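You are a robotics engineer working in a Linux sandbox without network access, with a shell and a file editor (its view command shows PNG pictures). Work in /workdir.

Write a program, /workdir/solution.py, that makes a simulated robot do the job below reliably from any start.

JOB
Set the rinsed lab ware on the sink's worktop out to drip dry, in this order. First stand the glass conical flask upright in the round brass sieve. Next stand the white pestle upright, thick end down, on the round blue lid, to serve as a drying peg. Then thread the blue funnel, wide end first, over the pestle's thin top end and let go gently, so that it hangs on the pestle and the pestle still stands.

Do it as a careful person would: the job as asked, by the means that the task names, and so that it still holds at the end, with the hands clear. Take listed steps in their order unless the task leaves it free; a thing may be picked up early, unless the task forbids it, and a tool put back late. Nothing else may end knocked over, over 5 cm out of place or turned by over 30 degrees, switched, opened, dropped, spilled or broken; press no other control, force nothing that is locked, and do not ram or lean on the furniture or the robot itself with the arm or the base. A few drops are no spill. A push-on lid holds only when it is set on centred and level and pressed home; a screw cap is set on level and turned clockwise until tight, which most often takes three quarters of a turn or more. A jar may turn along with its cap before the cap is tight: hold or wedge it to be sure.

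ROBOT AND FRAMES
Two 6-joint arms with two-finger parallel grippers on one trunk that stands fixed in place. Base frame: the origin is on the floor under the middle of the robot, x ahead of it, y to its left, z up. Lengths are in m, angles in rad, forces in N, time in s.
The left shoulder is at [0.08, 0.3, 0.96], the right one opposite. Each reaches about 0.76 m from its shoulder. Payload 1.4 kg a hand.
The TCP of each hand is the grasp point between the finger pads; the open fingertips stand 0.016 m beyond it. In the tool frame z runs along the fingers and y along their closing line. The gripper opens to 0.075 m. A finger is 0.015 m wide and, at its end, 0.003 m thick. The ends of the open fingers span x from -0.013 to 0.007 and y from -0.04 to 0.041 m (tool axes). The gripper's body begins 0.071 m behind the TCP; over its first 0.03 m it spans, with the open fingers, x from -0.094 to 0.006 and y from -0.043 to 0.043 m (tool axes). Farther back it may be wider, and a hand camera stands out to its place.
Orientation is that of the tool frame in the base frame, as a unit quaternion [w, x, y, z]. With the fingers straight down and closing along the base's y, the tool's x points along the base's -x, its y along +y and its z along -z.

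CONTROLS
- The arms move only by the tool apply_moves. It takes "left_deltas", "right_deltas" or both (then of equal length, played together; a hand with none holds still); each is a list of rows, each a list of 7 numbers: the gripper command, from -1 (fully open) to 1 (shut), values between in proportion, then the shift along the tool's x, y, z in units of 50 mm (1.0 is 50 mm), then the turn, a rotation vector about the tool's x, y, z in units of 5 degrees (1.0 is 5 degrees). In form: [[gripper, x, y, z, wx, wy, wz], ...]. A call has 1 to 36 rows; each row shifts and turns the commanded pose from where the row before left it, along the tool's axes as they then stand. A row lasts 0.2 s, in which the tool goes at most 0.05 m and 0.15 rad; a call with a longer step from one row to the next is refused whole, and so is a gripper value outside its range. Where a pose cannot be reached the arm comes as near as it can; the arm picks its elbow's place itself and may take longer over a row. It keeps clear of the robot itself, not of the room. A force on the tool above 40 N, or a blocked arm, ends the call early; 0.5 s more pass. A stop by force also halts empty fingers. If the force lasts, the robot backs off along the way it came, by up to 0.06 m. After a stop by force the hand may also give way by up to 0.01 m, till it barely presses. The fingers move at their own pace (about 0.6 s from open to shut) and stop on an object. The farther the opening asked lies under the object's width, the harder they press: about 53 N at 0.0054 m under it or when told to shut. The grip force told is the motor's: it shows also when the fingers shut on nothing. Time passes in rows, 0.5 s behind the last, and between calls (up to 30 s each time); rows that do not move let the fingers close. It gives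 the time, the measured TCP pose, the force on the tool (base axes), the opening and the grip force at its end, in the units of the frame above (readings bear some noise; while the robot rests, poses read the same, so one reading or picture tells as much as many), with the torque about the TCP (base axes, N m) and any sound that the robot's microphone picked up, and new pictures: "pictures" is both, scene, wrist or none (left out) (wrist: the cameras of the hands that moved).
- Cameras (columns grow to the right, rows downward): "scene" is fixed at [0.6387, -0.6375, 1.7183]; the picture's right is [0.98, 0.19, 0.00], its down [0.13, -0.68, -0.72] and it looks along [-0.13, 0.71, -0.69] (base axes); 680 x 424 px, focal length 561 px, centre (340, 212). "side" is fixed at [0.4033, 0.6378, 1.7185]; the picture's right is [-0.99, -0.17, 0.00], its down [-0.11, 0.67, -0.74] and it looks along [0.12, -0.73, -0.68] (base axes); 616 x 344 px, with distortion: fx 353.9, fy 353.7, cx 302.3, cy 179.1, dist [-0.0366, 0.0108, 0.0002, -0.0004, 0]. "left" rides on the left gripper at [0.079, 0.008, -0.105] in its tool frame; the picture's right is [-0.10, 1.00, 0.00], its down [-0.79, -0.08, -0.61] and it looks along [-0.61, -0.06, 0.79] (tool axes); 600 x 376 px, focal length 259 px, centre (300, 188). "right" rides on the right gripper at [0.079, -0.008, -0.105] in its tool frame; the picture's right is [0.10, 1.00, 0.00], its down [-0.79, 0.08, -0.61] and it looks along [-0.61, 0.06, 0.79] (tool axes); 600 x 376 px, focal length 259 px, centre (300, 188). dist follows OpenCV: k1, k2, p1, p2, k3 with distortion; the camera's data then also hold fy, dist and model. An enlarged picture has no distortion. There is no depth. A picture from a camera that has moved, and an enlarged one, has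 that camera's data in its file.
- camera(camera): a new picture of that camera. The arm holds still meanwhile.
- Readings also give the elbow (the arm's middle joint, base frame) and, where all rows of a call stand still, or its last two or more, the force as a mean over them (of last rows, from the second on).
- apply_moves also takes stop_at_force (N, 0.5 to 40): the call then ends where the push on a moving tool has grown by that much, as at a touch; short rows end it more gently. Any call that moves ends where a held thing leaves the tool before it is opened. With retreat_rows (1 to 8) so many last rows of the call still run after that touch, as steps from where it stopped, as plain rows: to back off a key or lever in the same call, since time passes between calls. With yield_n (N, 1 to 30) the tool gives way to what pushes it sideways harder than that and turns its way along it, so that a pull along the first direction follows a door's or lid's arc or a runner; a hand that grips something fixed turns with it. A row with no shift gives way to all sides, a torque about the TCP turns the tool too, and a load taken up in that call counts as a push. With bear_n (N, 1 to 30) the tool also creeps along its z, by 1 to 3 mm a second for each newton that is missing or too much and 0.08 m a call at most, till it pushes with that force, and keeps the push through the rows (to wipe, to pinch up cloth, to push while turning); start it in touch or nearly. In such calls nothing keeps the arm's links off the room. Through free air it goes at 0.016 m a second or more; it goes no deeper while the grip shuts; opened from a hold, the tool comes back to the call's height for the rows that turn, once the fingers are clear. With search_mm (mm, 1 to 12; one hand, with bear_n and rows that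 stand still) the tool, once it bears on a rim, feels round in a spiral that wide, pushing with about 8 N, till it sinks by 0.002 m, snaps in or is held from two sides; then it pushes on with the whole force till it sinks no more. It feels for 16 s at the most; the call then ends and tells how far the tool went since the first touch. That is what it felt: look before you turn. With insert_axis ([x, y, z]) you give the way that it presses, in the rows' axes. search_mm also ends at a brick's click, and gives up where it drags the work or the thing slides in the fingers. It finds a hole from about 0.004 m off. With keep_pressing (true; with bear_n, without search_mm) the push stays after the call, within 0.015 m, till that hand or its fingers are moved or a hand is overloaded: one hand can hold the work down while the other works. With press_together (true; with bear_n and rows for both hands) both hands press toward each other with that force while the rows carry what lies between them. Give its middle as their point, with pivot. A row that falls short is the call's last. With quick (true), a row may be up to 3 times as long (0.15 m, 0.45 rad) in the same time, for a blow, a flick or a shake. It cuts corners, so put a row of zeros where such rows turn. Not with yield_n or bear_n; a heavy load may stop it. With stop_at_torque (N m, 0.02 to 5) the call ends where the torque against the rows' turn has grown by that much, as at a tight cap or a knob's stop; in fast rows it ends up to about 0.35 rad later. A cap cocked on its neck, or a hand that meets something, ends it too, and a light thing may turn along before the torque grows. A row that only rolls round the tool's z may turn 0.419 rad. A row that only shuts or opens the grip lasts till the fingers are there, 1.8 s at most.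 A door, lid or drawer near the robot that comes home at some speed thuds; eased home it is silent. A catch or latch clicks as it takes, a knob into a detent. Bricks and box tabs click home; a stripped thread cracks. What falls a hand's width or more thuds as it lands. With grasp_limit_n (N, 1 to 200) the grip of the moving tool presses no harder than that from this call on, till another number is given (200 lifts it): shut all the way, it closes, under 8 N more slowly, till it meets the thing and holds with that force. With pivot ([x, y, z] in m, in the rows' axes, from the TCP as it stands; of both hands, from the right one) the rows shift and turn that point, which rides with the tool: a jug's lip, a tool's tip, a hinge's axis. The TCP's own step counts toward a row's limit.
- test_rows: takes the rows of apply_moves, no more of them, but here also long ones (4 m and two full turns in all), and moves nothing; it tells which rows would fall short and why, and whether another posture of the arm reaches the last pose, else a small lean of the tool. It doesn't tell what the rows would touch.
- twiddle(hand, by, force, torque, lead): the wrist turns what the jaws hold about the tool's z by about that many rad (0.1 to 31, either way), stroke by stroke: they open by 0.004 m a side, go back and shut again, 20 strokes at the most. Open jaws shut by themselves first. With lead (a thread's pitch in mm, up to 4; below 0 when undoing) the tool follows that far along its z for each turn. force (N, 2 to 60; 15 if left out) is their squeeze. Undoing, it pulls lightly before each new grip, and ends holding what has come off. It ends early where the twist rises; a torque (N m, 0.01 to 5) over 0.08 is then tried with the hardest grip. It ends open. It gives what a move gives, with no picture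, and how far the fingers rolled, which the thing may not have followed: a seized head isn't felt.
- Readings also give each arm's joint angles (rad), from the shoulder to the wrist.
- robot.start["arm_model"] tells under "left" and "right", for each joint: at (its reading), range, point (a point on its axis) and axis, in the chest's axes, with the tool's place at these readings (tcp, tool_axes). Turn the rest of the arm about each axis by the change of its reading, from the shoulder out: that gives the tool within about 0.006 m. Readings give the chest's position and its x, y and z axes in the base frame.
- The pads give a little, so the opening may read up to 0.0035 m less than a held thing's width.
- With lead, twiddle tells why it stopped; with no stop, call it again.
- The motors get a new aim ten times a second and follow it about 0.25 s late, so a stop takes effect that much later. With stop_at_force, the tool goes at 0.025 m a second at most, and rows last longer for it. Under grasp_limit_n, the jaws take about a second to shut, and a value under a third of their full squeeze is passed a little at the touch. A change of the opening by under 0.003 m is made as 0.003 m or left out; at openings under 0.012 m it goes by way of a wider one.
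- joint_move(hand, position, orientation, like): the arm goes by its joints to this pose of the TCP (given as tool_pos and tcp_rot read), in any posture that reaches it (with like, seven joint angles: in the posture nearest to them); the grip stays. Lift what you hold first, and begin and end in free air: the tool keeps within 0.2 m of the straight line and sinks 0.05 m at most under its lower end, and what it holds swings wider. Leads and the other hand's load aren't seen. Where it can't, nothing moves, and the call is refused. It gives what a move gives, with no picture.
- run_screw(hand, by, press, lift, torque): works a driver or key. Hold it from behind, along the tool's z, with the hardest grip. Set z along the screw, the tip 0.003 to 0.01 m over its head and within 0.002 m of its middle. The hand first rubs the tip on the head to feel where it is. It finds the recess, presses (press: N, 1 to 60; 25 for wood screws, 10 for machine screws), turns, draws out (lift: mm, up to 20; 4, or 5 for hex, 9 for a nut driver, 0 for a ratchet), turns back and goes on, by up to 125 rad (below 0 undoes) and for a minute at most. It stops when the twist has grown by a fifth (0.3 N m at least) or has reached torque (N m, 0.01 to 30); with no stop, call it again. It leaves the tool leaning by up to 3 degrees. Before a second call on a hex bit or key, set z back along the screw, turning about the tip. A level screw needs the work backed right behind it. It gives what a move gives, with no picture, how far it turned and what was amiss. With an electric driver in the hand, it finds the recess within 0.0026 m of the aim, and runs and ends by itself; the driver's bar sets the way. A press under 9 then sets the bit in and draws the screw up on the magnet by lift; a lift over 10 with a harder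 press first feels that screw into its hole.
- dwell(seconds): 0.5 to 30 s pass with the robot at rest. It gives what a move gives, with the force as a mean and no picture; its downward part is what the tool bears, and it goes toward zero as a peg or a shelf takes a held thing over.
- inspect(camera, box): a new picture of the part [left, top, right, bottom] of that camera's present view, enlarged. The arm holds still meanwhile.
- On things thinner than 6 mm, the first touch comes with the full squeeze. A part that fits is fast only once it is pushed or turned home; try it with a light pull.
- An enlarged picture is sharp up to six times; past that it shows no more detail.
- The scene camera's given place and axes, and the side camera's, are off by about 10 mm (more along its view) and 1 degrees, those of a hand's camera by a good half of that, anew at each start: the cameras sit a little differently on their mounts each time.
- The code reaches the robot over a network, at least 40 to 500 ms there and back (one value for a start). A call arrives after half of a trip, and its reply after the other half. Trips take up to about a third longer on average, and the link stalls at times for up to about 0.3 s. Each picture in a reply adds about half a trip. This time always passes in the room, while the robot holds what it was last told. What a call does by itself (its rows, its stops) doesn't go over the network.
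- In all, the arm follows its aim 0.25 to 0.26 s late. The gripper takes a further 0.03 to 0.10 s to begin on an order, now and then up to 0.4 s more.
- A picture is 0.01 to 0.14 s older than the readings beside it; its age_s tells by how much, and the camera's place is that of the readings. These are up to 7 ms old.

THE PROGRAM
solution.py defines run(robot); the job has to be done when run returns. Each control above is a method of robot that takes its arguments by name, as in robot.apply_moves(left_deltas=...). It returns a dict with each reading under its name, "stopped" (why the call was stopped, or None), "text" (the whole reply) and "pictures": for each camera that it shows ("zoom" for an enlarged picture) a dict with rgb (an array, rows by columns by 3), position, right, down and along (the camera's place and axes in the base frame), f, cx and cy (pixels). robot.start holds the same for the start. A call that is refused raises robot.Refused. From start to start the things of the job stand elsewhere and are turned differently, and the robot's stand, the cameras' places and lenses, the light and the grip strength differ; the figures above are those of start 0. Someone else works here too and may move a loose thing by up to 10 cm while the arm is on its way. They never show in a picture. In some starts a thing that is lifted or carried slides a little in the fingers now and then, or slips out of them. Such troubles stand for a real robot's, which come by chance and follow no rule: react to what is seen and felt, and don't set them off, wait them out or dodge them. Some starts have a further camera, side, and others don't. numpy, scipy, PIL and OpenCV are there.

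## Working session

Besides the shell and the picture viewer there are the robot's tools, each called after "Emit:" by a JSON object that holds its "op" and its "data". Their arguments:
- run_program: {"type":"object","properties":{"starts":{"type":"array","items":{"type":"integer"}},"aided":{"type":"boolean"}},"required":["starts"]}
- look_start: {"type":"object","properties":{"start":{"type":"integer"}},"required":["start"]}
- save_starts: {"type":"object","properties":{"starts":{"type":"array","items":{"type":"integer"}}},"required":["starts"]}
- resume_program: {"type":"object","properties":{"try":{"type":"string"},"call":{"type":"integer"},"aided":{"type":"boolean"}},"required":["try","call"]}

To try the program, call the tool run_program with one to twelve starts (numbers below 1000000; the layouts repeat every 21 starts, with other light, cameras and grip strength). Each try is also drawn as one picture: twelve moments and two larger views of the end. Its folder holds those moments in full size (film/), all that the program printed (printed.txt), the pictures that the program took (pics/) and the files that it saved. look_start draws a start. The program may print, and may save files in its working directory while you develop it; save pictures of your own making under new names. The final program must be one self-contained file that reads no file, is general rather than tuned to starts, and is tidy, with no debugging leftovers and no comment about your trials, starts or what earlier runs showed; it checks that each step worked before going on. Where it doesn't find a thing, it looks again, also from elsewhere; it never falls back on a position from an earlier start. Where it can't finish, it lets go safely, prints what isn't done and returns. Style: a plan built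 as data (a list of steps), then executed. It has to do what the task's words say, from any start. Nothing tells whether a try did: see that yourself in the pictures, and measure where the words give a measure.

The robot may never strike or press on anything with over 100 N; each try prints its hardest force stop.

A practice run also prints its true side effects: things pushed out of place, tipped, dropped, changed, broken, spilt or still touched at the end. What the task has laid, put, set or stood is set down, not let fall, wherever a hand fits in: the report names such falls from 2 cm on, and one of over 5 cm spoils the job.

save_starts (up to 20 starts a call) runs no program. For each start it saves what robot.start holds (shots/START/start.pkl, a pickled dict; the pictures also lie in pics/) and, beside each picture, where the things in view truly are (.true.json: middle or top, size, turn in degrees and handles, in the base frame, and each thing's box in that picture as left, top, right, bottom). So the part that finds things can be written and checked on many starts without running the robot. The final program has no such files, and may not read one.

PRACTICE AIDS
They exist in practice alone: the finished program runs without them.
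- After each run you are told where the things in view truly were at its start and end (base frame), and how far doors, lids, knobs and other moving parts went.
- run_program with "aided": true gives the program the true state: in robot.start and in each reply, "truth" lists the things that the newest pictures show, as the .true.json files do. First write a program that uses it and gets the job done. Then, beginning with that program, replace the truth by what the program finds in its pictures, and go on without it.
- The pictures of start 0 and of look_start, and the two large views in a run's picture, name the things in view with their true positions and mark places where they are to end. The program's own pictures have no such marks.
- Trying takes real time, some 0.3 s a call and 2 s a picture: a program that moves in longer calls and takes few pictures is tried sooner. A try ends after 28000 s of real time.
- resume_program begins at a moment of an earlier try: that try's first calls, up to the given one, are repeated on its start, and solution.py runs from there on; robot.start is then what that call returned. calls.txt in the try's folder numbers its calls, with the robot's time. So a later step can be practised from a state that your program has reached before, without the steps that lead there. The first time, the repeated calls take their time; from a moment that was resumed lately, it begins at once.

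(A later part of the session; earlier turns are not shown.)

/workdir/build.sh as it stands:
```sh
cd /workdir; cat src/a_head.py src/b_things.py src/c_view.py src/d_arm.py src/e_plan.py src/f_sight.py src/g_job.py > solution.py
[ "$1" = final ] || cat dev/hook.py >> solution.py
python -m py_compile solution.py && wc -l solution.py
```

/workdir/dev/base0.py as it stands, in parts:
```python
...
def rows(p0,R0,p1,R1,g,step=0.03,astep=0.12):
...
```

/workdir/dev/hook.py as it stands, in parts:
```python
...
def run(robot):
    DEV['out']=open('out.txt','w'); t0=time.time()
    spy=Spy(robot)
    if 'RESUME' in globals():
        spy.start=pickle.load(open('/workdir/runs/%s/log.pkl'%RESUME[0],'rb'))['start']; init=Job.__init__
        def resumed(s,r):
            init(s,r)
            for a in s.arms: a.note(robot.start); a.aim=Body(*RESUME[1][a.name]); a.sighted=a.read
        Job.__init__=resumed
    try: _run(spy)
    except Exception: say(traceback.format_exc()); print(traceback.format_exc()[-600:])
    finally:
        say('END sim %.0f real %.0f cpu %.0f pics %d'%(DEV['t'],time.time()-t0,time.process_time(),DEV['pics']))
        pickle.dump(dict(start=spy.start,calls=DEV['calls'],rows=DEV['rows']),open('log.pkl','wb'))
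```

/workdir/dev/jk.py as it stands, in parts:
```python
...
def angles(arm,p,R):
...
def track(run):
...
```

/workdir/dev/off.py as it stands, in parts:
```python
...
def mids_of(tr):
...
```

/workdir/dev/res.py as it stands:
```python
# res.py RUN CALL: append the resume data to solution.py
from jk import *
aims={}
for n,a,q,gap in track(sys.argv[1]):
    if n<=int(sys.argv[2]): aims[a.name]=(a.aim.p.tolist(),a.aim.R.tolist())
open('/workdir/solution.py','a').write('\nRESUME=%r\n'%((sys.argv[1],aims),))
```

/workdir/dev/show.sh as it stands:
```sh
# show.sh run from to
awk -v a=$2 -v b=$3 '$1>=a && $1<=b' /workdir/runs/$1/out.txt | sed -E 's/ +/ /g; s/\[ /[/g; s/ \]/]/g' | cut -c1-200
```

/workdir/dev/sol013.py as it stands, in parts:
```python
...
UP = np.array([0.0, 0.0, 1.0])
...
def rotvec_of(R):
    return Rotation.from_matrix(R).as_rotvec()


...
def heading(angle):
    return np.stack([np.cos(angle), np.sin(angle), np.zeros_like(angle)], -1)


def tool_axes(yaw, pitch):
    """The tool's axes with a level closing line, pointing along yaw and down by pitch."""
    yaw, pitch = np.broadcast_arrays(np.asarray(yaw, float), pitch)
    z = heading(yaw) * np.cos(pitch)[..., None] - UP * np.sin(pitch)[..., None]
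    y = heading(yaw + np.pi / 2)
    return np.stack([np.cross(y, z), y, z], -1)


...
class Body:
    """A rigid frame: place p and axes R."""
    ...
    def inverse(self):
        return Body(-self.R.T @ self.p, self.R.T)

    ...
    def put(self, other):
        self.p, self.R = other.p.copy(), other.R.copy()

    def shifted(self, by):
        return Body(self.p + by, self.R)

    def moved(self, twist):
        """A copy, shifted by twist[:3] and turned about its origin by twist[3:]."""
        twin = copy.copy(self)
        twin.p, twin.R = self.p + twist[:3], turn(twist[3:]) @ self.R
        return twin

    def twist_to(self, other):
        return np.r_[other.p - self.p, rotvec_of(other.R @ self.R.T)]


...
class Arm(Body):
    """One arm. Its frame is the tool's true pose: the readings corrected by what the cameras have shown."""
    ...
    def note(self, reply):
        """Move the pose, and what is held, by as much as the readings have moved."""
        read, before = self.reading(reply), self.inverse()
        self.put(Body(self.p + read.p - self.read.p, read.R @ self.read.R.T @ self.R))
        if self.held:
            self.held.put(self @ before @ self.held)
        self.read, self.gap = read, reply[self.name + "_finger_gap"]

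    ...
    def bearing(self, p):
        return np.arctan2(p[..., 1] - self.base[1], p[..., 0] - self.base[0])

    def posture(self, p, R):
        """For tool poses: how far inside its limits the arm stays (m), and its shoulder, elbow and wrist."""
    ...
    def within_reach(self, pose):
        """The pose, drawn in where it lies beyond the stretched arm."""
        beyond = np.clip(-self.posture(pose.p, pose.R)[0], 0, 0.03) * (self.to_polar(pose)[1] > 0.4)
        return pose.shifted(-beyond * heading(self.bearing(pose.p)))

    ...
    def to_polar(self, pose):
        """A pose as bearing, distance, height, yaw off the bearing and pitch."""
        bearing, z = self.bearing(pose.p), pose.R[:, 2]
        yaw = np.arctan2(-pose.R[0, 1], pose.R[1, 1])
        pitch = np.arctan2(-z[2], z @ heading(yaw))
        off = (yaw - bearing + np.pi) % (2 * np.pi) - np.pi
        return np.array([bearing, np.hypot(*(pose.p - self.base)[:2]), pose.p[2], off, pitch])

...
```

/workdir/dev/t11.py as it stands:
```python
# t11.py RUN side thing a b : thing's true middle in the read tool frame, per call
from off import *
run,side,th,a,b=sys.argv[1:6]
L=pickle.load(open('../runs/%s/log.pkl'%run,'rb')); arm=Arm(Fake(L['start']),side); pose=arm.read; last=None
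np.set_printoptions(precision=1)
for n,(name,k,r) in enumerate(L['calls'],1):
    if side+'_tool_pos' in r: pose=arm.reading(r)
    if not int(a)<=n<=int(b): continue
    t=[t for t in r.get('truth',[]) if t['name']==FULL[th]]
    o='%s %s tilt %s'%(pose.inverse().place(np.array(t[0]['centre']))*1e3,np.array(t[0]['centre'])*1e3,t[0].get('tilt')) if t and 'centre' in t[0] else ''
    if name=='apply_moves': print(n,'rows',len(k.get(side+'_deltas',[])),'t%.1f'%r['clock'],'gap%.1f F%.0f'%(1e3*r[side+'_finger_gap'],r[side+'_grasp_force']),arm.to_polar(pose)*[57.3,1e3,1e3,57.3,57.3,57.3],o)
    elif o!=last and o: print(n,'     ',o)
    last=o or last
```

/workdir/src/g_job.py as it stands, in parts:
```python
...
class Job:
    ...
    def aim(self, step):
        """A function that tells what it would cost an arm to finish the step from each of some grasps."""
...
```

```bash
cd /workdir/dev; python - <<'EOF'
import pickle, numpy as np
np.set_printoptions(precision=2,suppress=True,linewidth=200)
L=pickle.load(open('../runs/016_start66/log.pkl','rb'))
for n in (60,):
    name,k,r=L['calls'][n-1]; print(np.array(k['left_deltas'])); print(r['text'][:900])
for n in range(58,76):
    name,k,r=L['calls'][n-1]; t=[t for t in r.get('truth',[]) if t['name']=='conical flask']
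    print(n,name,r.get('clock'),r.get('left_tool_pos'),r.get('left_force'),t and t[0]['centre'],[ (p['position'],p.get('age_s')) for p in r['pictures'].values()] if k.get('camera')=='left' else '')
EOF
ls ../runs/016_start66/film; sed -n 58,74p ../runs/016_start66/calls.txt | cut -c1-120
```

```text
[[ 1.   -0.05 -0.   -0.01 -0.   -0.03  0.  ]
 [ 1.   -0.16 -0.01 -0.03 -0.   -0.07  0.  ]
 [ 1.   -0.16 -0.01 -0.02 -0.   -0.07  0.  ]
 [ 1.   -0.16 -0.01 -0.02 -0.   -0.07  0.  ]
 [ 1.   -0.16 -0.01 -0.02 -0.   -0.07  0.  ]
 [ 1.   -0.15 -0.   -0.06 -0.   -0.07  0.  ]
 [ 1.   -0.05 -0.   -0.02 -0.   -0.03  0.  ]]
clock: 69.4
left_tool_pos: [0.75, 0.1025, 1.1071]
left_tcp_rot: [0.661, 0.082, 0.74, -0.092]
left_force: [3.4, -1.1, -0.7]
left_ft_torque: [0.02, 0.09, -0.01]
left_finger_gap: 0.0352
left_grasp_force: 49.9
left_joint angles: [0.284, 1.007, 0.0, 0.499, 0.173, 1.606, 0.031]
left_elbow: [0.293, 0.232, 1.1011]
right_tool_pos: [0.256, -0.1541, 1.1535]
right_tcp_rot: [0.298, -0.307, 0.898, 0.098]
right_force: [-1.2, -0.5, -0.7]
right_ft_torque: [0.01, -0.01, -0.01]
right_finger_gap: 0.075
right_grasp_force: 0.1
right_joint angles: [0.641, -0.302, 0.0, 1.422, 1.381, 1.567, -0.017]
right_elbow: [0.013, -0.3348, 1.2119]
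left joints allow a turn about the tool's z of: [2.094, -1.92]
chest position: [-0.0001, -0.0, 0.96]
chest axes: [[1.0, 0.0, 0.0], [0.0, 1.0, 0.0], [0.0, 0.0, 1.0]]
stops so far: 1, the hardest at 40 N
stopped in row 7 (left hand): the force on the tool passed its limit at 40 N (t
58 inspect None None None [0.773, 0.102, 0.982] [(array([0.65, 0.13, 1.  ]), 0.029)]
59 apply_moves 66.6 [0.7541, 0.1004, 1.0636] [7.2, -1.9, 2.4] [0.771, 0.104, 0.983] 
60 apply_moves 69.4 [0.75, 0.1025, 1.1071] [3.4, -1.1, -0.7] [0.757, 0.107, 0.986] 
61 apply_moves 70.9 [0.7478, 0.1025, 1.0745] [7.1, -2.1, 1.3] [0.752, 0.109, 0.985] 
62 apply_moves 72.8 [0.7438, 0.104, 1.058] [13.4, -3.2, 2.0] [0.747, 0.111, 0.986] 
63 apply_moves 74.6 [0.7411, 0.1054, 1.0818] [13.4, -3.2, 3.3] [0.743, 0.112, 0.986] 
64 apply_moves 76.5 [0.7379, 0.1061, 1.0707] [-15.7, 4.3, -8.1] [0.738, 0.113, 0.987] 
65 apply_moves 78.6 [0.7313, 0.1087, 1.0628] [14.4, -4.5, 2.2] [0.729, 0.115, 0.988] 
66 apply_moves 80.8 [0.7183, 0.1125, 1.072] [-9.9, 3.3, -5.5] [0.711, 0.12, 0.989] 
67 apply_moves 82.3 [0.7188, 0.113, 1.0686] [11.2, -4.1, 2.5] [0.712, 0.12, 0.989] 
68 apply_moves 85.0 [0.7065, 0.1156, 1.1048] [-8.9, 3.0, -7.6] [0.704, 0.122, 1.023] 
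69 apply_moves 87.9 [0.6494, 0.1243, 1.1744] [8.9, -2.5, 5.3] [0.663, 0.13, 1.157] 
70 inspect None None None [0.665, 0.129, 1.144] 
71 inspect None None None [0.664, 0.129, 1.117] [(array([0.53, 0.16, 1.13]), 0.02)]
72 apply_moves 91.7 [0.5764, 0.1528, 1.1461] [7.1, -3.1, 2.2] [0.599, 0.156, 1.068] 
73 inspect None None None [0.599, 0.156, 1.068] 
74 inspect None None None [0.599, 0.156, 1.068] [(array([0.47, 0.19, 1.08]), 0.024)]
75 apply_moves 95.1 [0.5511, 0.192, 1.1402] [7.0, -2.4, 3.0] [0.577, 0.192, 1.063] 
00_0s.png
01_17s.png
02_43s.png
03_59s.png
04_76s.png
05_101s.png
06_120s.png
07_150s.png
08_177s.png
09_212s.png
10_265s.png
11_299s.png
58 64.5 s inspect
59 66.6 s apply_moves
60 69.4 s apply_moves
61 70.9 s apply_moves
62 72.8 s apply_moves
63 74.6 s apply_moves
64 76.5 s apply_moves
65 78.6 s apply_moves
66 80.8 s apply_moves
67 82.3 s apply_moves
68 85.0 s apply_moves
69 87.9 s apply_moves
70 88.2 s inspect
71 88.9 s inspect
72 91.7 s apply_moves
73 92.0 s inspect
74 92.7 s inspect
```

```bash
cd /workdir/dev; python jk.py 016_start66 46 72; cat > ../solution.py <<'EOF'
import pickle, numpy as np
def run(robot):
    L=pickle.load(open('/workdir/runs/016_start66/log.pkl','rb'))
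    def show(r):
        t=[t for t in r.get('truth',[]) if t['name']=='conical flask']
        print(r['clock'],r['left_tool_pos'],r['left_force'],r['left_joint angles'][1:5],r['left_finger_gap'],t and t[0]['centre'],(r['stopped'] or '')[:30])
    show(robot.apply_moves(**L['calls'][59][1]))
    for i in range(8): show(robot.dwell(seconds=0.5))
EOF
```

```text
46 l aim [-0.28   0.913  0.998  0.057  0.032 -0.035] lead [  3. -14.  -9.  -7.   4.  -1.] chk [ 0.     1.574 -0.233  0.236  1.628 -0.001] 62.9
47 l aim [-0.281  0.742  0.736  0.15   0.036 -0.035] lead [  1. -16. -20.  20.   7.  -2.] chk [-0.     1.574 -0.231  0.232  1.629  0.   ] 34.5
48 l aim [-0.283  0.74   0.729  0.174  0.039 -0.036] lead [  0. -14.  -5.   5.   3.  -2.] chk [-0.     1.576 -0.229  0.234  1.641 -0.001] 33.9
51 l aim [-0.284  0.547  0.409  0.298  0.036 -0.037] lead [ 0. -7. -5.  5.  4. -5.] chk [ 0.001  1.578 -0.222  0.227  1.638  0.   ] 10.7
52 l aim [-0.284  0.557  0.417  0.294  0.037 -0.04 ] lead [ -1.   9.  23. -18.   3.  -1.] chk [ 0.     1.577 -0.227  0.232  1.637 -0.001] 11.2
53 l aim [-0.286  0.572  0.443  0.272  0.036 -0.036] lead [  1.  23.  14. -17.   0.   2.] chk [-0.001  1.575 -0.228  0.232  1.642 -0.001] 12.6
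54 l aim [-0.284  0.586  0.45   0.257  0.034 -0.033] lead [  0.  29.  17. -19.   0.   1.] chk [-0.001  1.576 -0.227  0.231  1.639  0.001] 13.0
55 l aim [-0.284  0.591  0.435  0.271  0.033 -0.034] lead [-1. 14. -8. -2. -1.  0.] chk [ 0.     1.578 -0.222  0.228  1.637  0.   ] 12.2
56 l aim [-0.285  0.578  0.413  0.287  0.032 -0.034] lead [  1.   0. -35.  18.  -3.   0.] chk [-0.     1.577 -0.224  0.23   1.641 -0.   ] 11.0
59 l aim [-0.285  0.578  0.413  0.287  0.032 -0.034] lead [  0.   0. -17.  -9.  -3.  -1.] chk [-0.     1.576 -0.224  0.231  1.639 -0.001] 11.0
60 l aim [-0.285  0.574  0.281  0.402  0.036 -0.032] lead [0. 0. 0. 0. 0. 0.] chk [-0.001  1.581 -0.218  0.229  1.642 -0.001] 5.1
61 l aim [-0.286  0.546  0.273  0.476  0.034 -0.033] lead [0. 0. 0. 0. 0. 0.] chk [ 0.     1.584 -0.21   0.225  1.638  0.   ] 4.8
62 l aim [-0.285  0.541  0.278  0.523  0.035 -0.033] lead [0. 0. 0. 0. 0. 0.] chk [-0.001  1.581 -0.216  0.226  1.641 -0.   ] 5.0
63 l aim [-0.284  0.576  0.285  0.511  0.034 -0.031] lead [0. 0. 0. 0. 0. 0.] chk [-0.     1.585 -0.205  0.22   1.64  -0.   ] 5.2
64 l aim [-0.284  0.572  0.285  0.549  0.033 -0.032] lead [0. 0. 0. 0. 0. 0.] chk [-0.     1.584 -0.209  0.223  1.639 -0.001] 5.2
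65 l aim [-0.283  0.577  0.28   0.61   0.031 -0.033] lead [0. 0. 0. 0. 0. 0.] chk [-0.     1.584 -0.209  0.223  1.631  0.   ] 5.1
66 l aim [-0.283  0.611  0.269  0.697  0.03  -0.035] lead [0. 0. 0. 0. 0. 0.] chk [ 0.     1.585 -0.211  0.224  1.63   0.   ] 4.7
67 l aim [-0.282  0.603  0.261  0.705  0.029 -0.033] lead [0. 0. 0. 0. 0. 0.] chk [-0.001  1.584 -0.212  0.227  1.629 -0.002] 4.4
68 l aim [-0.282  0.629  0.158  0.772  0.03  -0.032] lead [   0.  -44. -112.   39.    2.   -1.] chk [ 0.     1.584 -0.212  0.226  1.624 -0.   ] 1.6
69 l aim [-0.295  0.945  0.481  0.733  0.015 -0.027] lead [ -3. -10. -13. -34.  -4.   1.] chk [ 0.     1.578 -0.226  0.234  1.611  0.   ] 14.8
72 l aim [-0.283  1.439  1.417  0.144  0.043 -0.013] lead [  8.  -6. -23.  -8.  -4.  -6.] chk [-0.     1.572 -0.235  0.238  1.664  0.001] 124.1
```

Emit:
{"op": "resume_program", "data": {"try": "016_start66", "call": 59, "aided": true}}

```text
start 66: the program ran to its end; ended at 80 s after 9 calls; force stops 1, the hardest at 40 N; side effects: conical flask is still touched; picture: runs/017_start66/film.png
truly, at the start (base frame, m): conical flask middle [0.773, 0.102, 0.982], turned 68.0 degrees; test sieve middle [0.572, 0.192, 0.937], turned -95.0 degrees; porcelain pestle middle [0.731, -0.077, 0.97], turned -95.0 degrees; quicklime tub lid middle [0.593, -0.03, 0.916], turned -180.0 degrees; funnel middle [0.568, -0.208, 0.972], turned 44.0 degrees
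truly, at the end (base frame, m): conical flask middle [0.76, 0.107, 1.0], turned 68.0 degrees; test sieve middle [0.572, 0.192, 0.937], turned -95.0 degrees; porcelain pestle middle [0.731, -0.077, 0.97], turned -95.0 degrees; quicklime tub lid middle [0.593, -0.03, 0.916], turned -180.0 degrees; funnel middle [0.568, -0.208, 0.972], turned 44.0 degrees; lime remover bottle middle [0.972, -0.21, 1.045], turned -180.0 degrees; lime remover bottle trigger middle [1.009, -0.21, 1.135], turned to -0.0 degrees (shut 0.0, open 20.0)
truly, parts that move: lime remover bottle trigger turns from 0 (shut) to 20 (open) degrees: -0 at the start, -0 to -0 on the way, -0 at the end
69.4 [0.7501, 0.1024, 1.1071] [3.4, -2.0, -1.0] [1.007, 0.0, 0.499, 0.173] 0.0352 [0.757, 0.107, 0.986] stopped in row 7 (left hand): 
70.7 [0.7513, 0.1021, 1.0856] [14.0, -4.6, 1.0] [1.037, 0.0, 0.482, 0.211] 0.0352 [0.76, 0.107, 0.999] 
72.0 [0.7513, 0.1021, 1.0857] [12.9, -3.3, 1.3] [1.037, 0.0, 0.482, 0.211] 0.0352 [0.76, 0.107, 1.0] 
73.3 [0.7513, 0.1021, 1.0858] [13.9, -3.4, 1.4] [1.037, 0.0, 0.482, 0.211] 0.0352 [0.76, 0.107, 1.0] 
74.6 [0.7512, 0.1021, 1.0859] [13.1, -3.0, 0.7] [1.037, 0.0, 0.482, 0.211] 0.0352 [0.76, 0.107, 1.0] 
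75.9 [0.7512, 0.1022, 1.086] [12.7, -4.2, 0.8] [1.035, 0.0, 0.483, 0.211] 0.0352 [0.76, 0.107, 1.0] 
77.2 [0.7512, 0.1022, 1.0861] [12.5, -4.2, 1.4] [1.035, 0.0, 0.483, 0.211] 0.0352 [0.76, 0.107, 1.0] 
78.5 [0.751, 0.1026, 1.0864] [11.9, -2.9, -0.2] [1.035, 0.0, 0.485, 0.209] 0.0352 [0.76, 0.107, 1.0] 
79.8 [0.751, 0.1026, 1.0865] [11.0, -2.0, 1.1] [1.033, 0.0, 0.485, 0.209] 0.0352 [0.76, 0.107, 1.0]
```

```bash
cd /workdir/dev; sh ../build.sh final >/dev/null; cd /workdir/dev; python res.py 016_start66 59; cat >> ../solution.py <<'EOF'
import pickle
def run(robot):
    L=pickle.load(open('/workdir/runs/016_start66/log.pkl','rb'))
    class F: start=L['start']
    a=Arm(F,'left'); a.robot=robot; a.note(robot.start); a.aim=Body(*RESUME[1]['left']); a.put(a.read); a.grip=1.0
    print(robot.test_rows(left_deltas=L['calls'][59][1]['left_deltas'])['text'][:600])
    def show(r):
        t=[t for t in r.get('truth',[]) if t['name']=='conical flask']
        print(r['clock'],'slack%.1f'%(1e3*(a.posture(a.aim.p,a.aim.R)[0]+a.SPARE)),r['left_tool_pos'],r['left_force'],r['left_joint angles'][1:5],t and t[0]['centre'],(r['stopped'] or '')[:18])
    def go(pose,n):
        tw=a.aim.twist_to(pose); rows=[]; aim=a.aim
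        for i in range(1,n+1):
            nx=a.aim.moved(tw*i/n); st=aim.inverse()@nx; aim=nx
            rows.append([1.0,*(st.p/.05).tolist(),*(np.degrees(rotvec_of(st.R))/5).tolist()])
        r=robot.apply_moves(left_deltas=rows); a.note(r); a.aim=a.read if r['stopped'] else aim; show(r); return r
    out=heading(a.bearing(a.aim.p)); side=np.cross(UP,out)
    go(a.aim.moved(np.r_[.05*UP-.012*out,-.04*side]),7)
    go(a.aim.moved(np.r_[.03*UP-.004*out,0*side]),4)
    for i in range(14):
        s=a.posture(a.aim.p,a.aim.R)[0]+a.SPARE
        if s<0.001: break
        if go(a.aim.shifted((.003 if s>.011 else .001)*out),2)['stopped']: break
EOF
```

```text
(no output)
```

Emit:
{"op": "resume_program", "data": {"try": "016_start66", "call": 59, "aided": true}}

```text
start 66: the program ran to its end; ended at 76 s after 7 calls; force stops 2, the hardest at 40 N; side effects: conical flask is still touched; picture: runs/018_start66/film.png
truly, at the start (base frame, m): conical flask middle [0.773, 0.102, 0.982], turned 68.0 degrees; test sieve middle [0.572, 0.192, 0.937], turned -95.0 degrees; porcelain pestle middle [0.731, -0.077, 0.97], turned -95.0 degrees; quicklime tub lid middle [0.593, -0.03, 0.916], turned -180.0 degrees; funnel middle [0.568, -0.208, 0.972], turned 44.0 degrees
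truly, at the end (base frame, m): conical flask middle [0.742, 0.112, 0.987], turned 67.0 degrees; test sieve middle [0.572, 0.192, 0.937], turned -95.0 degrees; porcelain pestle middle [0.731, -0.077, 0.97], turned -95.0 degrees; quicklime tub lid middle [0.593, -0.03, 0.916], turned -180.0 degrees; funnel middle [0.568, -0.208, 0.972], turned 44.0 degrees; lime remover bottle middle [0.972, -0.21, 1.045], turned -180.0 degrees; lime remover bottle trigger middle [1.009, -0.21, 1.135], turned to -0.0 degrees (shut 0.0, open 20.0)
truly, parts that move: lime remover bottle trigger turns from 0 (shut) to 20 (open) degrees: -0 at the start, -0 to -0 on the way, -0 at the end
every row is in reach
69.2 slack7.9 [0.7449, 0.1036, 1.0971] [6.1, -2.8, -0.3] [0.97, 0.0, 0.574, 0.173] [0.76, 0.107, 1.014] 
71.1 slack4.8 [0.7433, 0.1032, 1.0808] [3.8, -1.6, -3.6] [1.019, 0.0, 0.489, 0.274] [0.745, 0.111, 0.986] stopped in row 4 (
72.3 slack3.9 [0.7409, 0.1046, 1.0836] [6.7, -1.5, 0.6] [0.998, 0.0, 0.511, 0.276] [0.746, 0.111, 1.0] 
73.6 slack3.0 [0.7408, 0.1046, 1.0835] [7.7, -2.6, 0.4] [0.998, 0.0, 0.511, 0.276] [0.746, 0.111, 1.0] 
74.7 slack2.1 [0.7389, 0.1057, 1.1077] [-11.8, 3.3, -5.0] [0.981, 0.0, 0.487, 0.274] [0.744, 0.111, 1.019] 
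76.1 slack5.4 [0.7419, 0.1042, 1.0659] [-10.9, 2.9, -5.0] [1.025, 0.0, 0.503, 0.295] [0.742, 0.112, 0.987] stopped in row 2 (
```

```bash
cd /workdir/dev; cat > t13.py <<'EOF'
from jk import *
np.set_printoptions(precision=3)
L=pickle.load(open('../runs/016_start66/log.pkl','rb')); print(L['start']['arm_model']['left']['range'])
for run in sorted(glob.glob('../runs/01[356]*')):
    if '015' in run: continue
    rows=[]
    for n,a,q,gap in track(run.split('/')[-1]):
        qa,La=angles(a,a.aim.p,a.aim.R); s=1e3*(a.upper+a.fore-La)
        if s<7: rows.append('%d%s s%.1f e%.2f p%.0f dz%.0f%s'%(n,a.name[0],s,q[2],np.degrees(a.to_polar(a.aim)[4]),1e3*(a.aim.p-a.read.p)[2],'*' if gap<.07 else ''))
    if rows: print(run[-11:],' | '.join(rows[:14]))
EOF
python t13.py
```

```text
[[-2.58309, 3.01942], [-1.53589, 2.05949], [0.0, 0.0], [0.03491, 3.05433], [-1.53589, 1.53589], [0.03491, 3.10669], [-2.05949, 2.05949]]
013_start40 52l s3.0 e0.39 p-9 dz13 | 53l s3.8 e0.47 p-11 dz6 | 54l s3.1 e0.41 p-10 dz5 | 57l s3.1 e0.41 p-10 dz5 | 58l s3.1 e0.41 p-10 dz5 | 82l s3.0 e0.45 p-9 dz1 | 83l s3.0 e0.43 p-9 dz2 | 86l s3.0 e0.43 p-9 dz2 | 87l s3.0 e0.43 p-9 dz2 | 110l s3.0 e0.44 p-9 dz3 | 111l s3.0 e0.48 p-11 dz2 | 112l s3.0 e0.41 p-10 dz2 | 115l s3.0 e0.41 p-10 dz2 | 116l s3.0 e0.41 p-10 dz2
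013_start41 57l s2.9 e0.43 p-3 dz28*
013_start43 52l s6.7 e0.55 p-5 dz-8 | 59l s7.0 e0.57 p-6 dz18 | 62l s7.0 e0.56 p-6 dz15* | 63l s2.9 e0.43 p-8 dz23* | 64l s3.1 e0.42 p-8 dz14* | 65l s3.6 e0.48 p-7 dz26* | 66l s3.0 e0.44 p-8 dz18*
013_start46 63r s5.9 e0.52 p9 dz22* | 130l s2.9 e0.43 p-3 dz21* | 131l s3.2 e0.47 p-2 dz20*
/013_start5 59l s2.9 e0.47 p-14 dz14* | 60l s3.2 e0.47 p-12 dz9* | 61l s4.1 e0.53 p-12 dz24* | 62l s3.4 e0.51 p-13 dz21* | 123r s4.9 e0.52 p2 dz-8 | 124r s5.1 e0.53 p2 dz-9 | 127r s5.1 e0.53 p2 dz-9* | 128r s2.9 e0.47 p-2 dz34* | 220l s2.4 e0.42 p25 dz1*
013_start53 145r s6.1 e0.53 p9 dz9* | 146r s4.7 e0.54 p10 dz12*
016_start60 121r s2.9 e0.37 p6 dz8* | 122r s2.9 e0.42 p7 dz12*
016_start61 55l s3.0 e0.42 p-8 dz1 | 56l s3.2 e0.45 p-10 dz-2 | 57l s3.1 e0.45 p-8 dz0 | 60l s3.1 e0.46 p-8 dz2 | 61l s3.1 e0.46 p-8 dz2 | 102r s2.9 e0.46 p-28 dz2* | 107r s3.0 e0.44 p-27 dz-1* | 108r s6.9 e0.56 p-26 dz-1* | 197l s3.5 e0.42 p4 dz27* | 265r s3.0 e0.53 p5 dz35*
016_start62 53l s6.7 e0.57 p1 dz-8 | 56l s6.7 e0.55 p1 dz-9* | 57l s2.9 e0.45 p-4 dz34* | 78l s-17.2 e0.79 p52 dz27 | 79r s-15.6 e0.77 p52 dz24 | 88l s-1.4 e0.96 p46 dz30 | 89r s-1.6 e0.91 p46 dz27 | 112l s-17.2 e0.84 p52 dz29 | 113r s-15.6 e0.79 p52 dz23 | 122l s-1.4 e0.95 p46 dz30 | 123r s-1.6 e0.90 p46 dz28 | 149l s-17.2 e0.81 p52 dz27 | 150r s-15.6 e0.79 p52 dz23 | 159l s-1.4 e0.96 p46 dz29
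016_start64 56l s2.9 e0.40 p-9 dz28*
016_start66 60l s5.1 e0.50 p6 dz0* | 61l s4.8 e0.48 p12 dz0* | 62l s5.0 e0.49 p15 dz0* | 63l s5.2 e0.49 p13 dz0* | 64l s5.2 e0.49 p15 dz0* | 65l s5.1 e0.49 p18 dz0* | 66l s4.7 e0.48 p20 dz0* | 67l s4.4 e0.47 p21 dz0* | 68l s1.6 e0.48 p17 dz12*
```

```bash
cd /workdir/dev; sh ../build.sh final >/dev/null; cd /workdir/dev; python res.py 016_start66 59; cat >> ../solution.py <<'EOF'
import pickle
def run(robot):
    L=pickle.load(open('/workdir/runs/016_start66/log.pkl','rb'))
    class F: start=L['start']
    a=Arm(F,'left'); a.robot=robot; a.note(robot.start); a.aim=Body(*RESUME[1]['left']); a.put(a.read); a.grip=1.0
    def show(r):
        t=[t for t in r.get('truth',[]) if t['name']=='conical flask']
        print(r['clock'],'slack%.1f'%(1e3*(a.posture(a.aim.p,a.aim.R)[0]+a.SPARE)),'aim',a.aim.p.round(3),'read',r['left_tool_pos'],r['left_force'],r['left_joint angles'][1:5],t and t[0]['centre'][2],(r['stopped'] or '')[:18])
    def go(pose,n):
        tw=a.aim.twist_to(pose); rows=[]; aim=a.aim
        for i in range(1,n+1):
            nx=a.aim.moved(tw*i/n)
            for _ in range(3): nx=a.within_reach(nx)
            st=aim.inverse()@nx; aim=nx
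            rows.append([1.0,*(st.p/.05).tolist(),*(np.degrees(rotvec_of(st.R))/5).tolist()])
        r=robot.apply_moves(left_deltas=rows); a.note(r); a.put(a.read); a.aim=a.read if r['stopped'] else aim; show(r); return r['stopped']
    out=heading(a.bearing(a.aim.p)); side=np.cross(UP,out); a.SPARE=.008
    go(a.aim.moved(np.r_[.07*UP,-.04*side]),9); base=a.aim
    for s in(6,5,4.5,4,3.5,3,2.5):
        a.SPARE=s/1e3
        if go(base.shifted(.02*out+.03*UP),5) or go(base.shifted(.02*out),5): break
    print(robot.test_rows(left_deltas=[[1,0,0,.02,0,0,0]]*12)['text'][:700])
EOF
```

```text
(no output)
```

Emit:
{"op": "resume_program", "data": {"try": "016_start66", "call": 59, "aided": true}}

```text
start 66: the program ran to its end; ended at 78 s after 7 calls; force stops 1, the hardest at 40 N; side effects: conical flask is still touched; picture: runs/019_start66/film.png
truly, at the start (base frame, m): conical flask middle [0.773, 0.102, 0.982], turned 68.0 degrees; test sieve middle [0.572, 0.192, 0.937], turned -95.0 degrees; porcelain pestle middle [0.731, -0.077, 0.97], turned -95.0 degrees; quicklime tub lid middle [0.593, -0.03, 0.916], turned -180.0 degrees; funnel middle [0.568, -0.208, 0.972], turned 44.0 degrees
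truly, at the end (base frame, m): conical flask middle [0.744, 0.111, 1.0], turned 68.0 degrees; test sieve middle [0.572, 0.192, 0.937], turned -95.0 degrees; porcelain pestle middle [0.731, -0.077, 0.97], turned -95.0 degrees; quicklime tub lid middle [0.593, -0.03, 0.916], turned -180.0 degrees; funnel middle [0.568, -0.208, 0.972], turned 44.0 degrees; lime remover bottle middle [0.972, -0.21, 1.045], turned -180.0 degrees; lime remover bottle trigger middle [1.009, -0.21, 1.135], turned to -0.0 degrees (shut 0.0, open 20.0)
truly, parts that move: lime remover bottle trigger turns from 0 (shut) to 20 (open) degrees: -0 at the start, -0 to -0 on the way, -0 at the end
69.2 slack8.0 aim [0.734 0.106 1.144] read [0.7357, 0.1052, 1.1139] [-6.0, 0.9, -5.3] [0.93, 0.0, 0.574, 0.216] 1.031 
71.2 slack5.9 aim [0.719 0.111 1.174] read [0.722, 0.1103, 1.1507] [-8.3, 1.7, -6.0] [0.899, 0.0, 0.49, 0.321] 1.063 
73.0 slack6.0 aim [0.736 0.106 1.144] read [0.7346, 0.1069, 1.1306] [-11.6, 2.6, -4.8] [0.93, 0.0, 0.531, 0.236] 1.048 
74.8 slack4.9 aim [0.72  0.11  1.174] read [0.724, 0.1098, 1.1383] [6.9, -1.4, -0.4] [0.925, 0.0, 0.466, 0.349] 1.057 
76.6 slack5.0 aim [0.737 0.106 1.144] read [0.7352, 0.1064, 1.1382] [-21.7, 6.3, -9.7] [0.946, 0.0, 0.483, 0.25] 1.039 
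77.5 slack5.3 aim [0.737 0.106 1.083] read [0.7374, 0.1057, 1.0828] [12.6, -4.2, 3.5] [0.997, 0.0, 0.501, 0.309] 1.015 stopped in row 1 (
left hand would fall short: row 10 (row 10: the arm is stretched; short by 0.003 m and 0.0 rad; no clear posture reaches the last pose from here; it does with the tool turned by [-0.122, -0.506, 0.017] rad about the base axes)
```

```bash
cd /workdir/dev; cat > t14.py <<'EOF'
from jk import *
np.set_printoptions(precision=3)
for run in sorted(glob.glob('../runs/01[0136]*')):
    L=pickle.load(open(run+'/log.pkl','rb')); C=L['calls']; rows=[]
    for n,a,q,gap in track(run.split('/')[-1]):
        r=C[n-1][2]; F=np.linalg.norm(r[a.name+'_force'])
        qa,La=angles(a,a.aim.p,a.aim.R); s=1e3*(a.upper+a.fore-La); d=0
        if n<len(C) and C[n][0]=='inspect' and gap<.05:
            m0,m1=mids_of(r.get('truth',[])),mids_of(C[n][2].get('truth',[]))
            d=max([np.linalg.norm(m0[k]-m1[k]) for k in m0 if k in m1]+[0])
        if d>.0035 or F>15: rows.append('%d%s s%.0f e%.2f F%.0f d%.0f%s'%(n,a.name[0],s,q[2],F,1e3*d,'*' if gap<.07 else ''))
    if rows: print(run[8:],' | '.join(rows[:9]))
EOF
python t14.py; python t11.py 016_start61 right funnel 84 104
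```

```text
010_start1 47l s34 e0.98 F15 d0 | 53l s7 e0.55 F17 d0 | 54l s7 e0.57 F15 d0 | 61l s5 e0.52 F15 d0 | 70l s9 e0.64 F17 d0* | 109l s10 e0.63 F18 d0* | 148l s19 e0.76 F17 d1*
010_start10 120l s18 e0.79 F17 d0
010_start19 47l s19 e0.78 F17 d0
010_start4 56r s21 e0.81 F15 d0* | 116l s7 e0.57 F16 d0*
011_start17 73r s8 e0.57 F19 d1*
011_start3 97l s4 e0.50 F16 d0* | 98l s2 e0.47 F19 d0* | 164r s47 e1.09 F15 d1*
011_start31 46l s36 e0.99 F15 d0 | 47l s22 e0.81 F17 d0 | 51l s7 e0.56 F18 d0 | 62l s0 e0.24 F3 d8* | 119l s21 e0.81 F16 d0
011_start6 64r s-0 e0.31 F6 d7*
011_start9 47r s27 e0.91 F16 d0
013_start12 69r s20 e0.79 F16 d0 | 148l s16 e0.74 F17 d0*
013_start40 41l s15 e0.71 F17 d0 | 79l s15 e0.71 F16 d0 | 107l s16 e0.73 F18 d0
013_start46 126l s10 e0.62 F15 d0
013_start5 47l s25 e0.87 F17 d0 | 67l s29 e0.91 F18 d0*
013_start53 58r s21 e0.81 F16 d0 | 77r s13 e0.72 F18 d0*
013_start55 51l s21 e0.81 F16 d0 | 70l s46 e1.09 F15 d3*
016_start60 50l s22 e0.83 F16 d0
016_start61 112r s12 e0.66 F16 d0* | 128r s32 e0.94 F16 d0* | 197l s3 e0.42 F11 d13* | 202l s7 e0.59 F5 d7*
016_start62 48l s28 e0.90 F16 d0 | 52l s8 e0.60 F17 d0 | 53l s7 e0.57 F18 d0 | 57l s3 e0.45 F15 d1*
016_start64 41l s36 e0.98 F16 d0
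016_start66 51l s11 e0.64 F17 d0 | 64l s5 e0.49 F18 d0* | 65l s5 e0.49 F15 d0* | 69l s15 e0.72 F11 d13* | 128r s20 e0.83 F17 d0
016_start76 47l s47 e1.10 F15 d0 | 56l s14 e0.72 F18 d0*
84 rows 5 t106.8 gap75.0 F0 [   6.8  622.6 1018.5    1.    27.1   -0.5] [49.3  2.4  5.8] [ 661. -227.  972.] tilt 0
87 rows 1 t109.3 gap14.6 F57 [   6.8  622.7 1018.5    1.1   27.3   -0.6] [48.5  0.2  5.3] [ 661. -229.  973.] tilt 0
88 rows 7 t111.5 gap14.6 F57 [   6.8  623.2 1046.3    1.    27.    -0.5] [49.   1.4  5.9] [ 662. -228. 1000.] tilt 0
92 rows 0 t115.2 gap14.6 F57 [   6.7  623.3 1047.     1.1   26.9   -0.6] [49.6  1.8  6.1] [ 662. -228. 1000.] tilt 0
93 rows 5 t117.5 gap14.6 F57 [   5.6  639.  1065.2    0.1   21.4   -0.9] [49.5  4.3  5.8] [ 683. -235. 1017.] tilt 6
96 rows 18 t123.1 gap14.6 F57 [   7.   721.5 1120.5    5.4  -27.3   -2.1] [45.4  1.5  6.2] [ 802. -206. 1083.] tilt 55
99 rows 8 t126.7 gap14.6 F58 [  13.   737.6 1147.     5.3  -27.7   -2. ] [46.4  1.4  6.6] [ 805. -126. 1109.] tilt 55
102 rows 6 t129.8 gap14.6 F57 [  17.3  749.1 1160.2    6.3  -27.3   -2.2] [46.1  2.9  6.1] [ 799.  -65. 1122.] tilt 55
```

```bash
cd /workdir; python - <<'EOF'
s=open('solution.py').read(); i=s.index("    out=heading(a.bearing(a.aim.p)); side")
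s=s[:i].replace("    def show(r):","    def show(r):\n        Z=[[t['centre'][2] for t in x.get('truth',[]) if t['name']=='conical flask'][0] for x in [r]+[robot.test_rows(left_deltas=[[1,0,0,0,0,0,0]]) and robot.dwell(seconds=.5)]]\n        print('s%.1f'%(1e3*(a.posture(a.aim.p,a.aim.R)[0]+a.SPARE)),'e',r['left_joint angles'][3],'lead%.0f'%(1e3*(a.aim.p-a.read.p)[2]),'F',r['left_force'][0],'rel%.0f'%(1e3*(r['left_tool_pos'][2]-Z[0])),'after%.0f'%(1e3*(Z[1]-Z[0])),(r['stopped'] or '')[:18])\n    def show0(r):")
s+='''    out=heading(a.bearing(a.aim.p)); side=np.cross(UP,out); a.SPARE=.02
    go(a.aim.moved(np.r_[.08*UP,-.04*side]),9); base=a.aim
    for s in(20,14,11,9,8,7,6):
        a.SPARE=s/1e3
        if go(base.shifted(.02*out+.04*UP),5) or go(base.shifted(.02*out),5): break
'''
open('solution.py','w').write(s)
EOF
```

```text
(no output)
```

Emit:
{"op": "resume_program", "data": {"try": "016_start66", "call": 59, "aided": true}}

```text
start 66: the program ran to its end; ended at 119 s after 45 calls; force stops 0; side effects: conical flask is still touched; picture: runs/020_start66/film.png
truly, at the start (base frame, m): conical flask middle [0.773, 0.102, 0.982], turned 68.0 degrees; test sieve middle [0.572, 0.192, 0.937], turned -95.0 degrees; porcelain pestle middle [0.731, -0.077, 0.97], turned -95.0 degrees; quicklime tub lid middle [0.593, -0.03, 0.916], turned -180.0 degrees; funnel middle [0.568, -0.208, 0.972], turned 44.0 degrees
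truly, at the end (base frame, m): conical flask middle [0.743, 0.111, 1.053], turned 67.0 degrees; test sieve middle [0.572, 0.192, 0.937], turned -95.0 degrees; porcelain pestle middle [0.731, -0.077, 0.97], turned -95.0 degrees; quicklime tub lid middle [0.593, -0.03, 0.916], turned -180.0 degrees; funnel middle [0.568, -0.208, 0.972], turned 44.0 degrees; lime remover bottle middle [0.972, -0.21, 1.045], turned -180.0 degrees; lime remover bottle trigger middle [1.009, -0.21, 1.135], turned to -0.0 degrees (shut 0.0, open 20.0)
truly, parts that move: lime remover bottle trigger turns from 0 (shut) to 20 (open) degrees: -0 at the start, -0 to -0 on the way, -0 at the end
s19.8 e 0.768 lead23 F 6.2 rel80 after0 
s19.5 e 0.759 lead24 F -0.9 rel80 after0 
s20.0 e 0.785 lead15 F -10.1 rel79 after0 
s13.7 e 0.658 lead30 F 7.0 rel82 after0 
s14.0 e 0.682 lead16 F -15.7 rel80 after4 
s10.8 e 0.609 lead27 F 4.4 rel83 after1 
s11.0 e 0.628 lead16 F -2.2 rel81 after0 
s8.8 e 0.574 lead28 F 3.8 rel83 after1 
s9.0 e 0.62 lead12 F -10.7 rel80 after0 
s7.8 e 0.559 lead23 F -9.2 rel84 after3 
s8.0 e 0.606 lead11 F -3.1 rel80 after0 
s6.8 e 0.527 lead25 F 10.5 rel83 after-1 
s7.0 e 0.562 lead12 F -11.7 rel81 after0 
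s5.9 e 0.52 lead29 F 0.3 rel84 after0 
s6.0 e 0.518 lead18 F -2.1 rel83 after0
```

```bash
cd /workdir/dev; sh ../build.sh final >/dev/null; cd /workdir/dev; python res.py 016_start66 46; cat >> ../solution.py <<'EOF'
import pickle
def run(robot):
    L=pickle.load(open('/workdir/runs/016_start66/log.pkl','rb'))
    class F: start=L['start']
    a=Arm(F,'left'); a.robot=robot; a.note(robot.start); a.aim=Body(*RESUME[1]['left']); a.put(a.read)
    def go(pose,n):
        tw=a.aim.twist_to(pose); rows=[]; aim=a.aim
        for i in range(1,n+1):
            nx=a.aim.moved(tw*i/n)
            for _ in range(3): nx=a.within_reach(nx)
            st=aim.inverse()@nx; aim=nx
            rows.append([-1.0,*(st.p/.05).tolist(),*(np.degrees(rotvec_of(st.R))/5).tolist()])
        r=robot.apply_moves(left_deltas=rows); a.note(r); a.put(a.read); a.aim=a.read if r['stopped'] else aim
        z=[robot.dwell(seconds=.5) for _ in range(2)]
        print('s%.1f'%(1e3*(a.posture(a.aim.p,a.aim.R)[0]+a.SPARE)),'e',[x['left_joint angles'][3] for x in [r]+z],'lead',[round(1e3*(a.aim.p[2]-x['left_tool_pos'][2])) for x in [r]+z],'F',r['left_force'][0],(r['stopped'] or '')[:18])
        return r['stopped']
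    out=heading(a.bearing(a.aim.p)); side=np.cross(UP,out); a.SPARE=.02
    go(Body(a.aim.p+.06*UP,tool_axes(a.bearing(a.aim.p),0.0)),9); base=a.aim.shifted(.12*out); go(base,8); base=a.aim
    for s in(7,5,4,3,2):
        a.SPARE=s/1e3
        if go(base.shifted(.025*out+.03*UP),5) or go(base.shifted(.025*out),5): break
EOF
```

```text
(no output)
```

Emit:
{"op": "resume_program", "data": {"try": "016_start66", "call": 46, "aided": true}}

```text
start 66: the program ran to its end; ended at 92 s after 27 calls; force stops 1, the hardest at 40 N; side effects: none; picture: runs/021_start66/film.png
truly, at the start (base frame, m): conical flask middle [0.773, 0.102, 0.982], turned 68.0 degrees; test sieve middle [0.572, 0.192, 0.937], turned -95.0 degrees; porcelain pestle middle [0.731, -0.077, 0.97], turned -95.0 degrees; quicklime tub lid middle [0.593, -0.03, 0.916], turned -180.0 degrees; funnel middle [0.568, -0.208, 0.972], turned 44.0 degrees
truly, at the end (base frame, m): conical flask middle [0.773, 0.102, 0.982], turned 68.0 degrees; test sieve middle [0.572, 0.192, 0.937], turned -95.0 degrees; porcelain pestle middle [0.731, -0.077, 0.97], turned -95.0 degrees; quicklime tub lid middle [0.593, -0.03, 0.916], turned -180.0 degrees; funnel middle [0.568, -0.208, 0.972], turned 44.0 degrees; lime remover bottle middle [0.972, -0.21, 1.045], turned -180.0 degrees; lime remover bottle trigger middle [1.009, -0.21, 1.135], turned to -0.0 degrees (shut 0.0, open 20.0)
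truly, parts that move: lime remover bottle trigger turns from 0 (shut) to 20 (open) degrees: -0 at the start, -0 to -0 on the way, -0 at the end
s58.9 e [1.203, 1.203, 1.203] lead [19, 18, 18] F 1.9 
s18.6 e [0.773, 0.771, 0.771] lead [-7, -7, -7] F -8.4 
s7.0 e [0.525, 0.527, 0.525] lead [-4, -4, -5] F -13.5 
s7.0 e [0.532, 0.532, 0.532] lead [-4, -4, -4] F 2.9 
s5.0 e [0.483, 0.463, 0.463] lead [30, 19, 19] F 6.5 
s5.0 e [0.524, 0.524, 0.524] lead [8, 8, 8] F 1.4 
s4.0 e [0.475, 0.482, 0.482] lead [9, 13, 13] F 12.9 
s4.0 e [0.489, 0.489, 0.489] lead [-7, -7, -7] F 2.6 
s5.2 e [0.503, 0.503, 0.503] lead [0, -2, -2] F 14.6 stopped in row 4 (
```

```bash
cd /workdir/dev; python - <<'EOF'
s=open('../solution.py').read(); open('exp_tail.py','w').write(s[s.index('import pickle\ndef run'):].replace("'/workdir/runs/016_start66/log.pkl'","'/workdir/runs/%s/log.pkl'%RESUME[0]").replace("(7,5,4,3,2)","(5,4,3,2,1)"))
EOF
sh ../build.sh final >/dev/null; cd /workdir/dev; sh show.sh 016_start64 45 48 | cut -c1-80; python res.py 016_start64 45; cat exp_tail.py >> ../solution.py
```

```text
 45 sc:fl26 si:si2,fl41,pe4 ri:fl31 le:fl6 flask err[1. 1.5 0.4] sd[0.9 2.1 0.7]
 45 again flask left r0.774 pitch-4 [122. 8.7] yaw0
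 47 slide miss [-0.5 -0.4 2.6 0.1 0.2 -0.] lead [1.5 2.5 -6.5 0.1 0.7 0.3]
```

Emit:
{"op": "resume_program", "data": {"try": "016_start64", "call": 45, "aided": true}}

```text
start 64: the program ran to its end; ended at 81 s after 36 calls; force stops 0; side effects: none; picture: runs/022_start64/film.png
truly, at the start (base frame, m): conical flask middle [0.773, 0.002, 0.982], turned -46.0 degrees; test sieve middle [0.628, 0.234, 0.937], turned -96.0 degrees; porcelain pestle middle [0.636, -0.119, 0.97], turned 56.0 degrees; quicklime tub lid middle [0.515, 0.021, 0.916], turned 174.0 degrees; funnel middle [0.508, -0.172, 0.972], turned -73.0 degrees
truly, at the end (base frame, m): conical flask middle [0.773, 0.002, 0.982], turned -46.0 degrees; test sieve middle [0.628, 0.234, 0.937], turned -96.0 degrees; porcelain pestle middle [0.636, -0.119, 0.97], turned 56.0 degrees; quicklime tub lid middle [0.515, 0.021, 0.916], turned 174.0 degrees; funnel middle [0.508, -0.172, 0.972], turned -73.0 degrees; lime remover bottle middle [0.91, -0.16, 1.045], turned -180.0 degrees; lime remover bottle trigger middle [0.946, -0.16, 1.135], turned to -0.0 degrees (shut 0.0, open 20.0)
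truly, parts that move: lime remover bottle trigger turns from 0 (shut) to 20 (open) degrees: -0 at the start, -0 to -0 on the way, -0 at the end
s39.2 e [1.009, 1.009, 1.009] lead [18, 17, 17] F 0.9 
s11.6 e [0.644, 0.644, 0.644] lead [-6, -7, -7] F -11.9 
s5.0 e [0.466, 0.466, 0.468] lead [12, 12, 12] F 7.4 
s5.0 e [0.48, 0.48, 0.48] lead [-9, -7, -7] F -11.3 
s4.0 e [0.421, 0.421, 0.421] lead [14, 12, 12] F -3.3 
s4.0 e [0.431, 0.431, 0.431] lead [-11, -10, -10] F 0.2 
s3.0 e [0.384, 0.384, 0.384] lead [18, 18, 18] F 0.3 
s3.0 e [0.38, 0.38, 0.379] lead [-7, -7, -7] F -1.9 
s2.0 e [0.307, 0.305, 0.305] lead [14, 13, 13] F -2.0 
s2.0 e [0.316, 0.316, 0.316] lead [-12, -12, -12] F -1.0 
s1.0 e [0.255, 0.255, 0.255] lead [13, 13, 13] F 1.0 
s1.0 e [0.23, 0.23, 0.23] lead [-14, -13, -13] F -0.9
```

```bash
cd /workdir; cat > solution.py <<'EOF'
import pickle, numpy as np
def run(robot):
    L=pickle.load(open('/workdir/runs/016_start62/log.pkl','rb'))
    def show(r):
        t=[t for t in r.get('truth',[]) if t['name']=='conical flask']
        print(r['clock'],r['left_tool_pos'],r['left_force'][0],r['left_joint angles'][3],r['left_finger_gap'],r['left_grasp_force'],t and (t[0]['centre'],t[0]['tilt']),(r['stopped'] or '')[:50])
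    rows=L['calls'][60][1]['left_deltas']; print(np.round(rows,2)[:,1:4].tolist())
    for i in range(0,len(rows),2):
        r=robot.apply_moves(left_deltas=rows[i:i+2]); show(r)
        if r['stopped']: break
EOF
```

```text
(no output)
```

Emit:
{"op": "resume_program", "data": {"try": "016_start62", "call": 60, "aided": true}}

```text
start 62: the program ran to its end; ended at 57 s after 5 calls; force stops 0; side effects: conical flask tipped; conical flask was dropped, not set down; conical flask was let fall 11 cm into its place; picture: runs/023_start62/film.png
truly, at the start (base frame, m): conical flask middle [0.805, 0.15, 0.982], turned 113.0 degrees; test sieve middle [0.749, 0.352, 0.937], turned -127.0 degrees; porcelain pestle middle [0.517, -0.054, 0.97], turned -177.0 degrees; quicklime tub lid middle [0.546, 0.256, 0.916], turned 131.0 degrees; funnel middle [0.448, 0.058, 0.972], turned -23.0 degrees; lime remover bottle middle [0.682, -0.181, 1.045], turned 135.0 degrees; lime remover bottle trigger middle [0.708, -0.207, 1.135], turned to -0.0 degrees (shut 0.0, open 20.0); cupboard door middle [0.493, 0.3, 0.515], turned to 0.0 degrees (shut 0.0, open 94.0)
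truly, at the end (base frame, m): conical flask middle [0.801, 0.111, 0.94], turned -149.0 degrees; test sieve middle [0.749, 0.352, 0.937], turned -127.0 degrees; porcelain pestle middle [0.517, -0.054, 0.97], turned -177.0 degrees; quicklime tub lid middle [0.546, 0.256, 0.916], turned 131.0 degrees; funnel middle [0.448, 0.058, 0.972], turned -23.0 degrees; lime remover bottle middle [0.682, -0.181, 1.045], turned 135.0 degrees; lime remover bottle trigger middle [0.708, -0.207, 1.135], turned to -0.0 degrees (shut 0.0, open 20.0)
truly, parts that move: lime remover bottle trigger turns from 0 (shut) to 20 (open) degrees: -0 at the start, -0 to -0 on the way, -0 at the end; cupboard door turns from 0 (shut) to 94 (open) degrees: 0 at the start, 0 to 0 on the way, 0 at the end; tap lever turns from 0 (shut) to 40 (open) degrees: -0 at the start, -0 to -0 on the way, -0 at the end
[[-0.05, 0.08, -0.04], [-0.2, 0.14, -0.13], [-0.2, 0.13, -0.14], [-0.2, 0.13, -0.14], [-0.2, 0.13, -0.14], [-0.21, 0.13, -0.14], [-0.07, 0.23, -0.08], [-0.01, 0.27, -0.06], [-0.0, 0.1, -0.02]]
53.5 [0.7919, 0.1667, 1.0734] 11.9 0.536 0.0363 49.9 ([0.793, 0.161, 1.018], 1) 
54.5 [0.7812, 0.182, 1.0943] 12.4 0.668 0.0363 50.2 ([0.783, 0.176, 1.039], 1) 
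55.5 [0.77, 0.1994, 1.1135] 1.2 0.759 0.0363 50.1 ([0.772, 0.193, 1.059], 1) 
56.5 [0.7666, 0.2261, 1.1166] 11.7 0.833 0.0281 0.1 ([0.771, 0.218, 1.027], 12) 
57.3 [0.766, 0.226, 1.1273] -3.0 0.836 0.0 34.6 ([0.801, 0.111, 0.94], 99) stopped in row 1 (left hand): the held thing left
```

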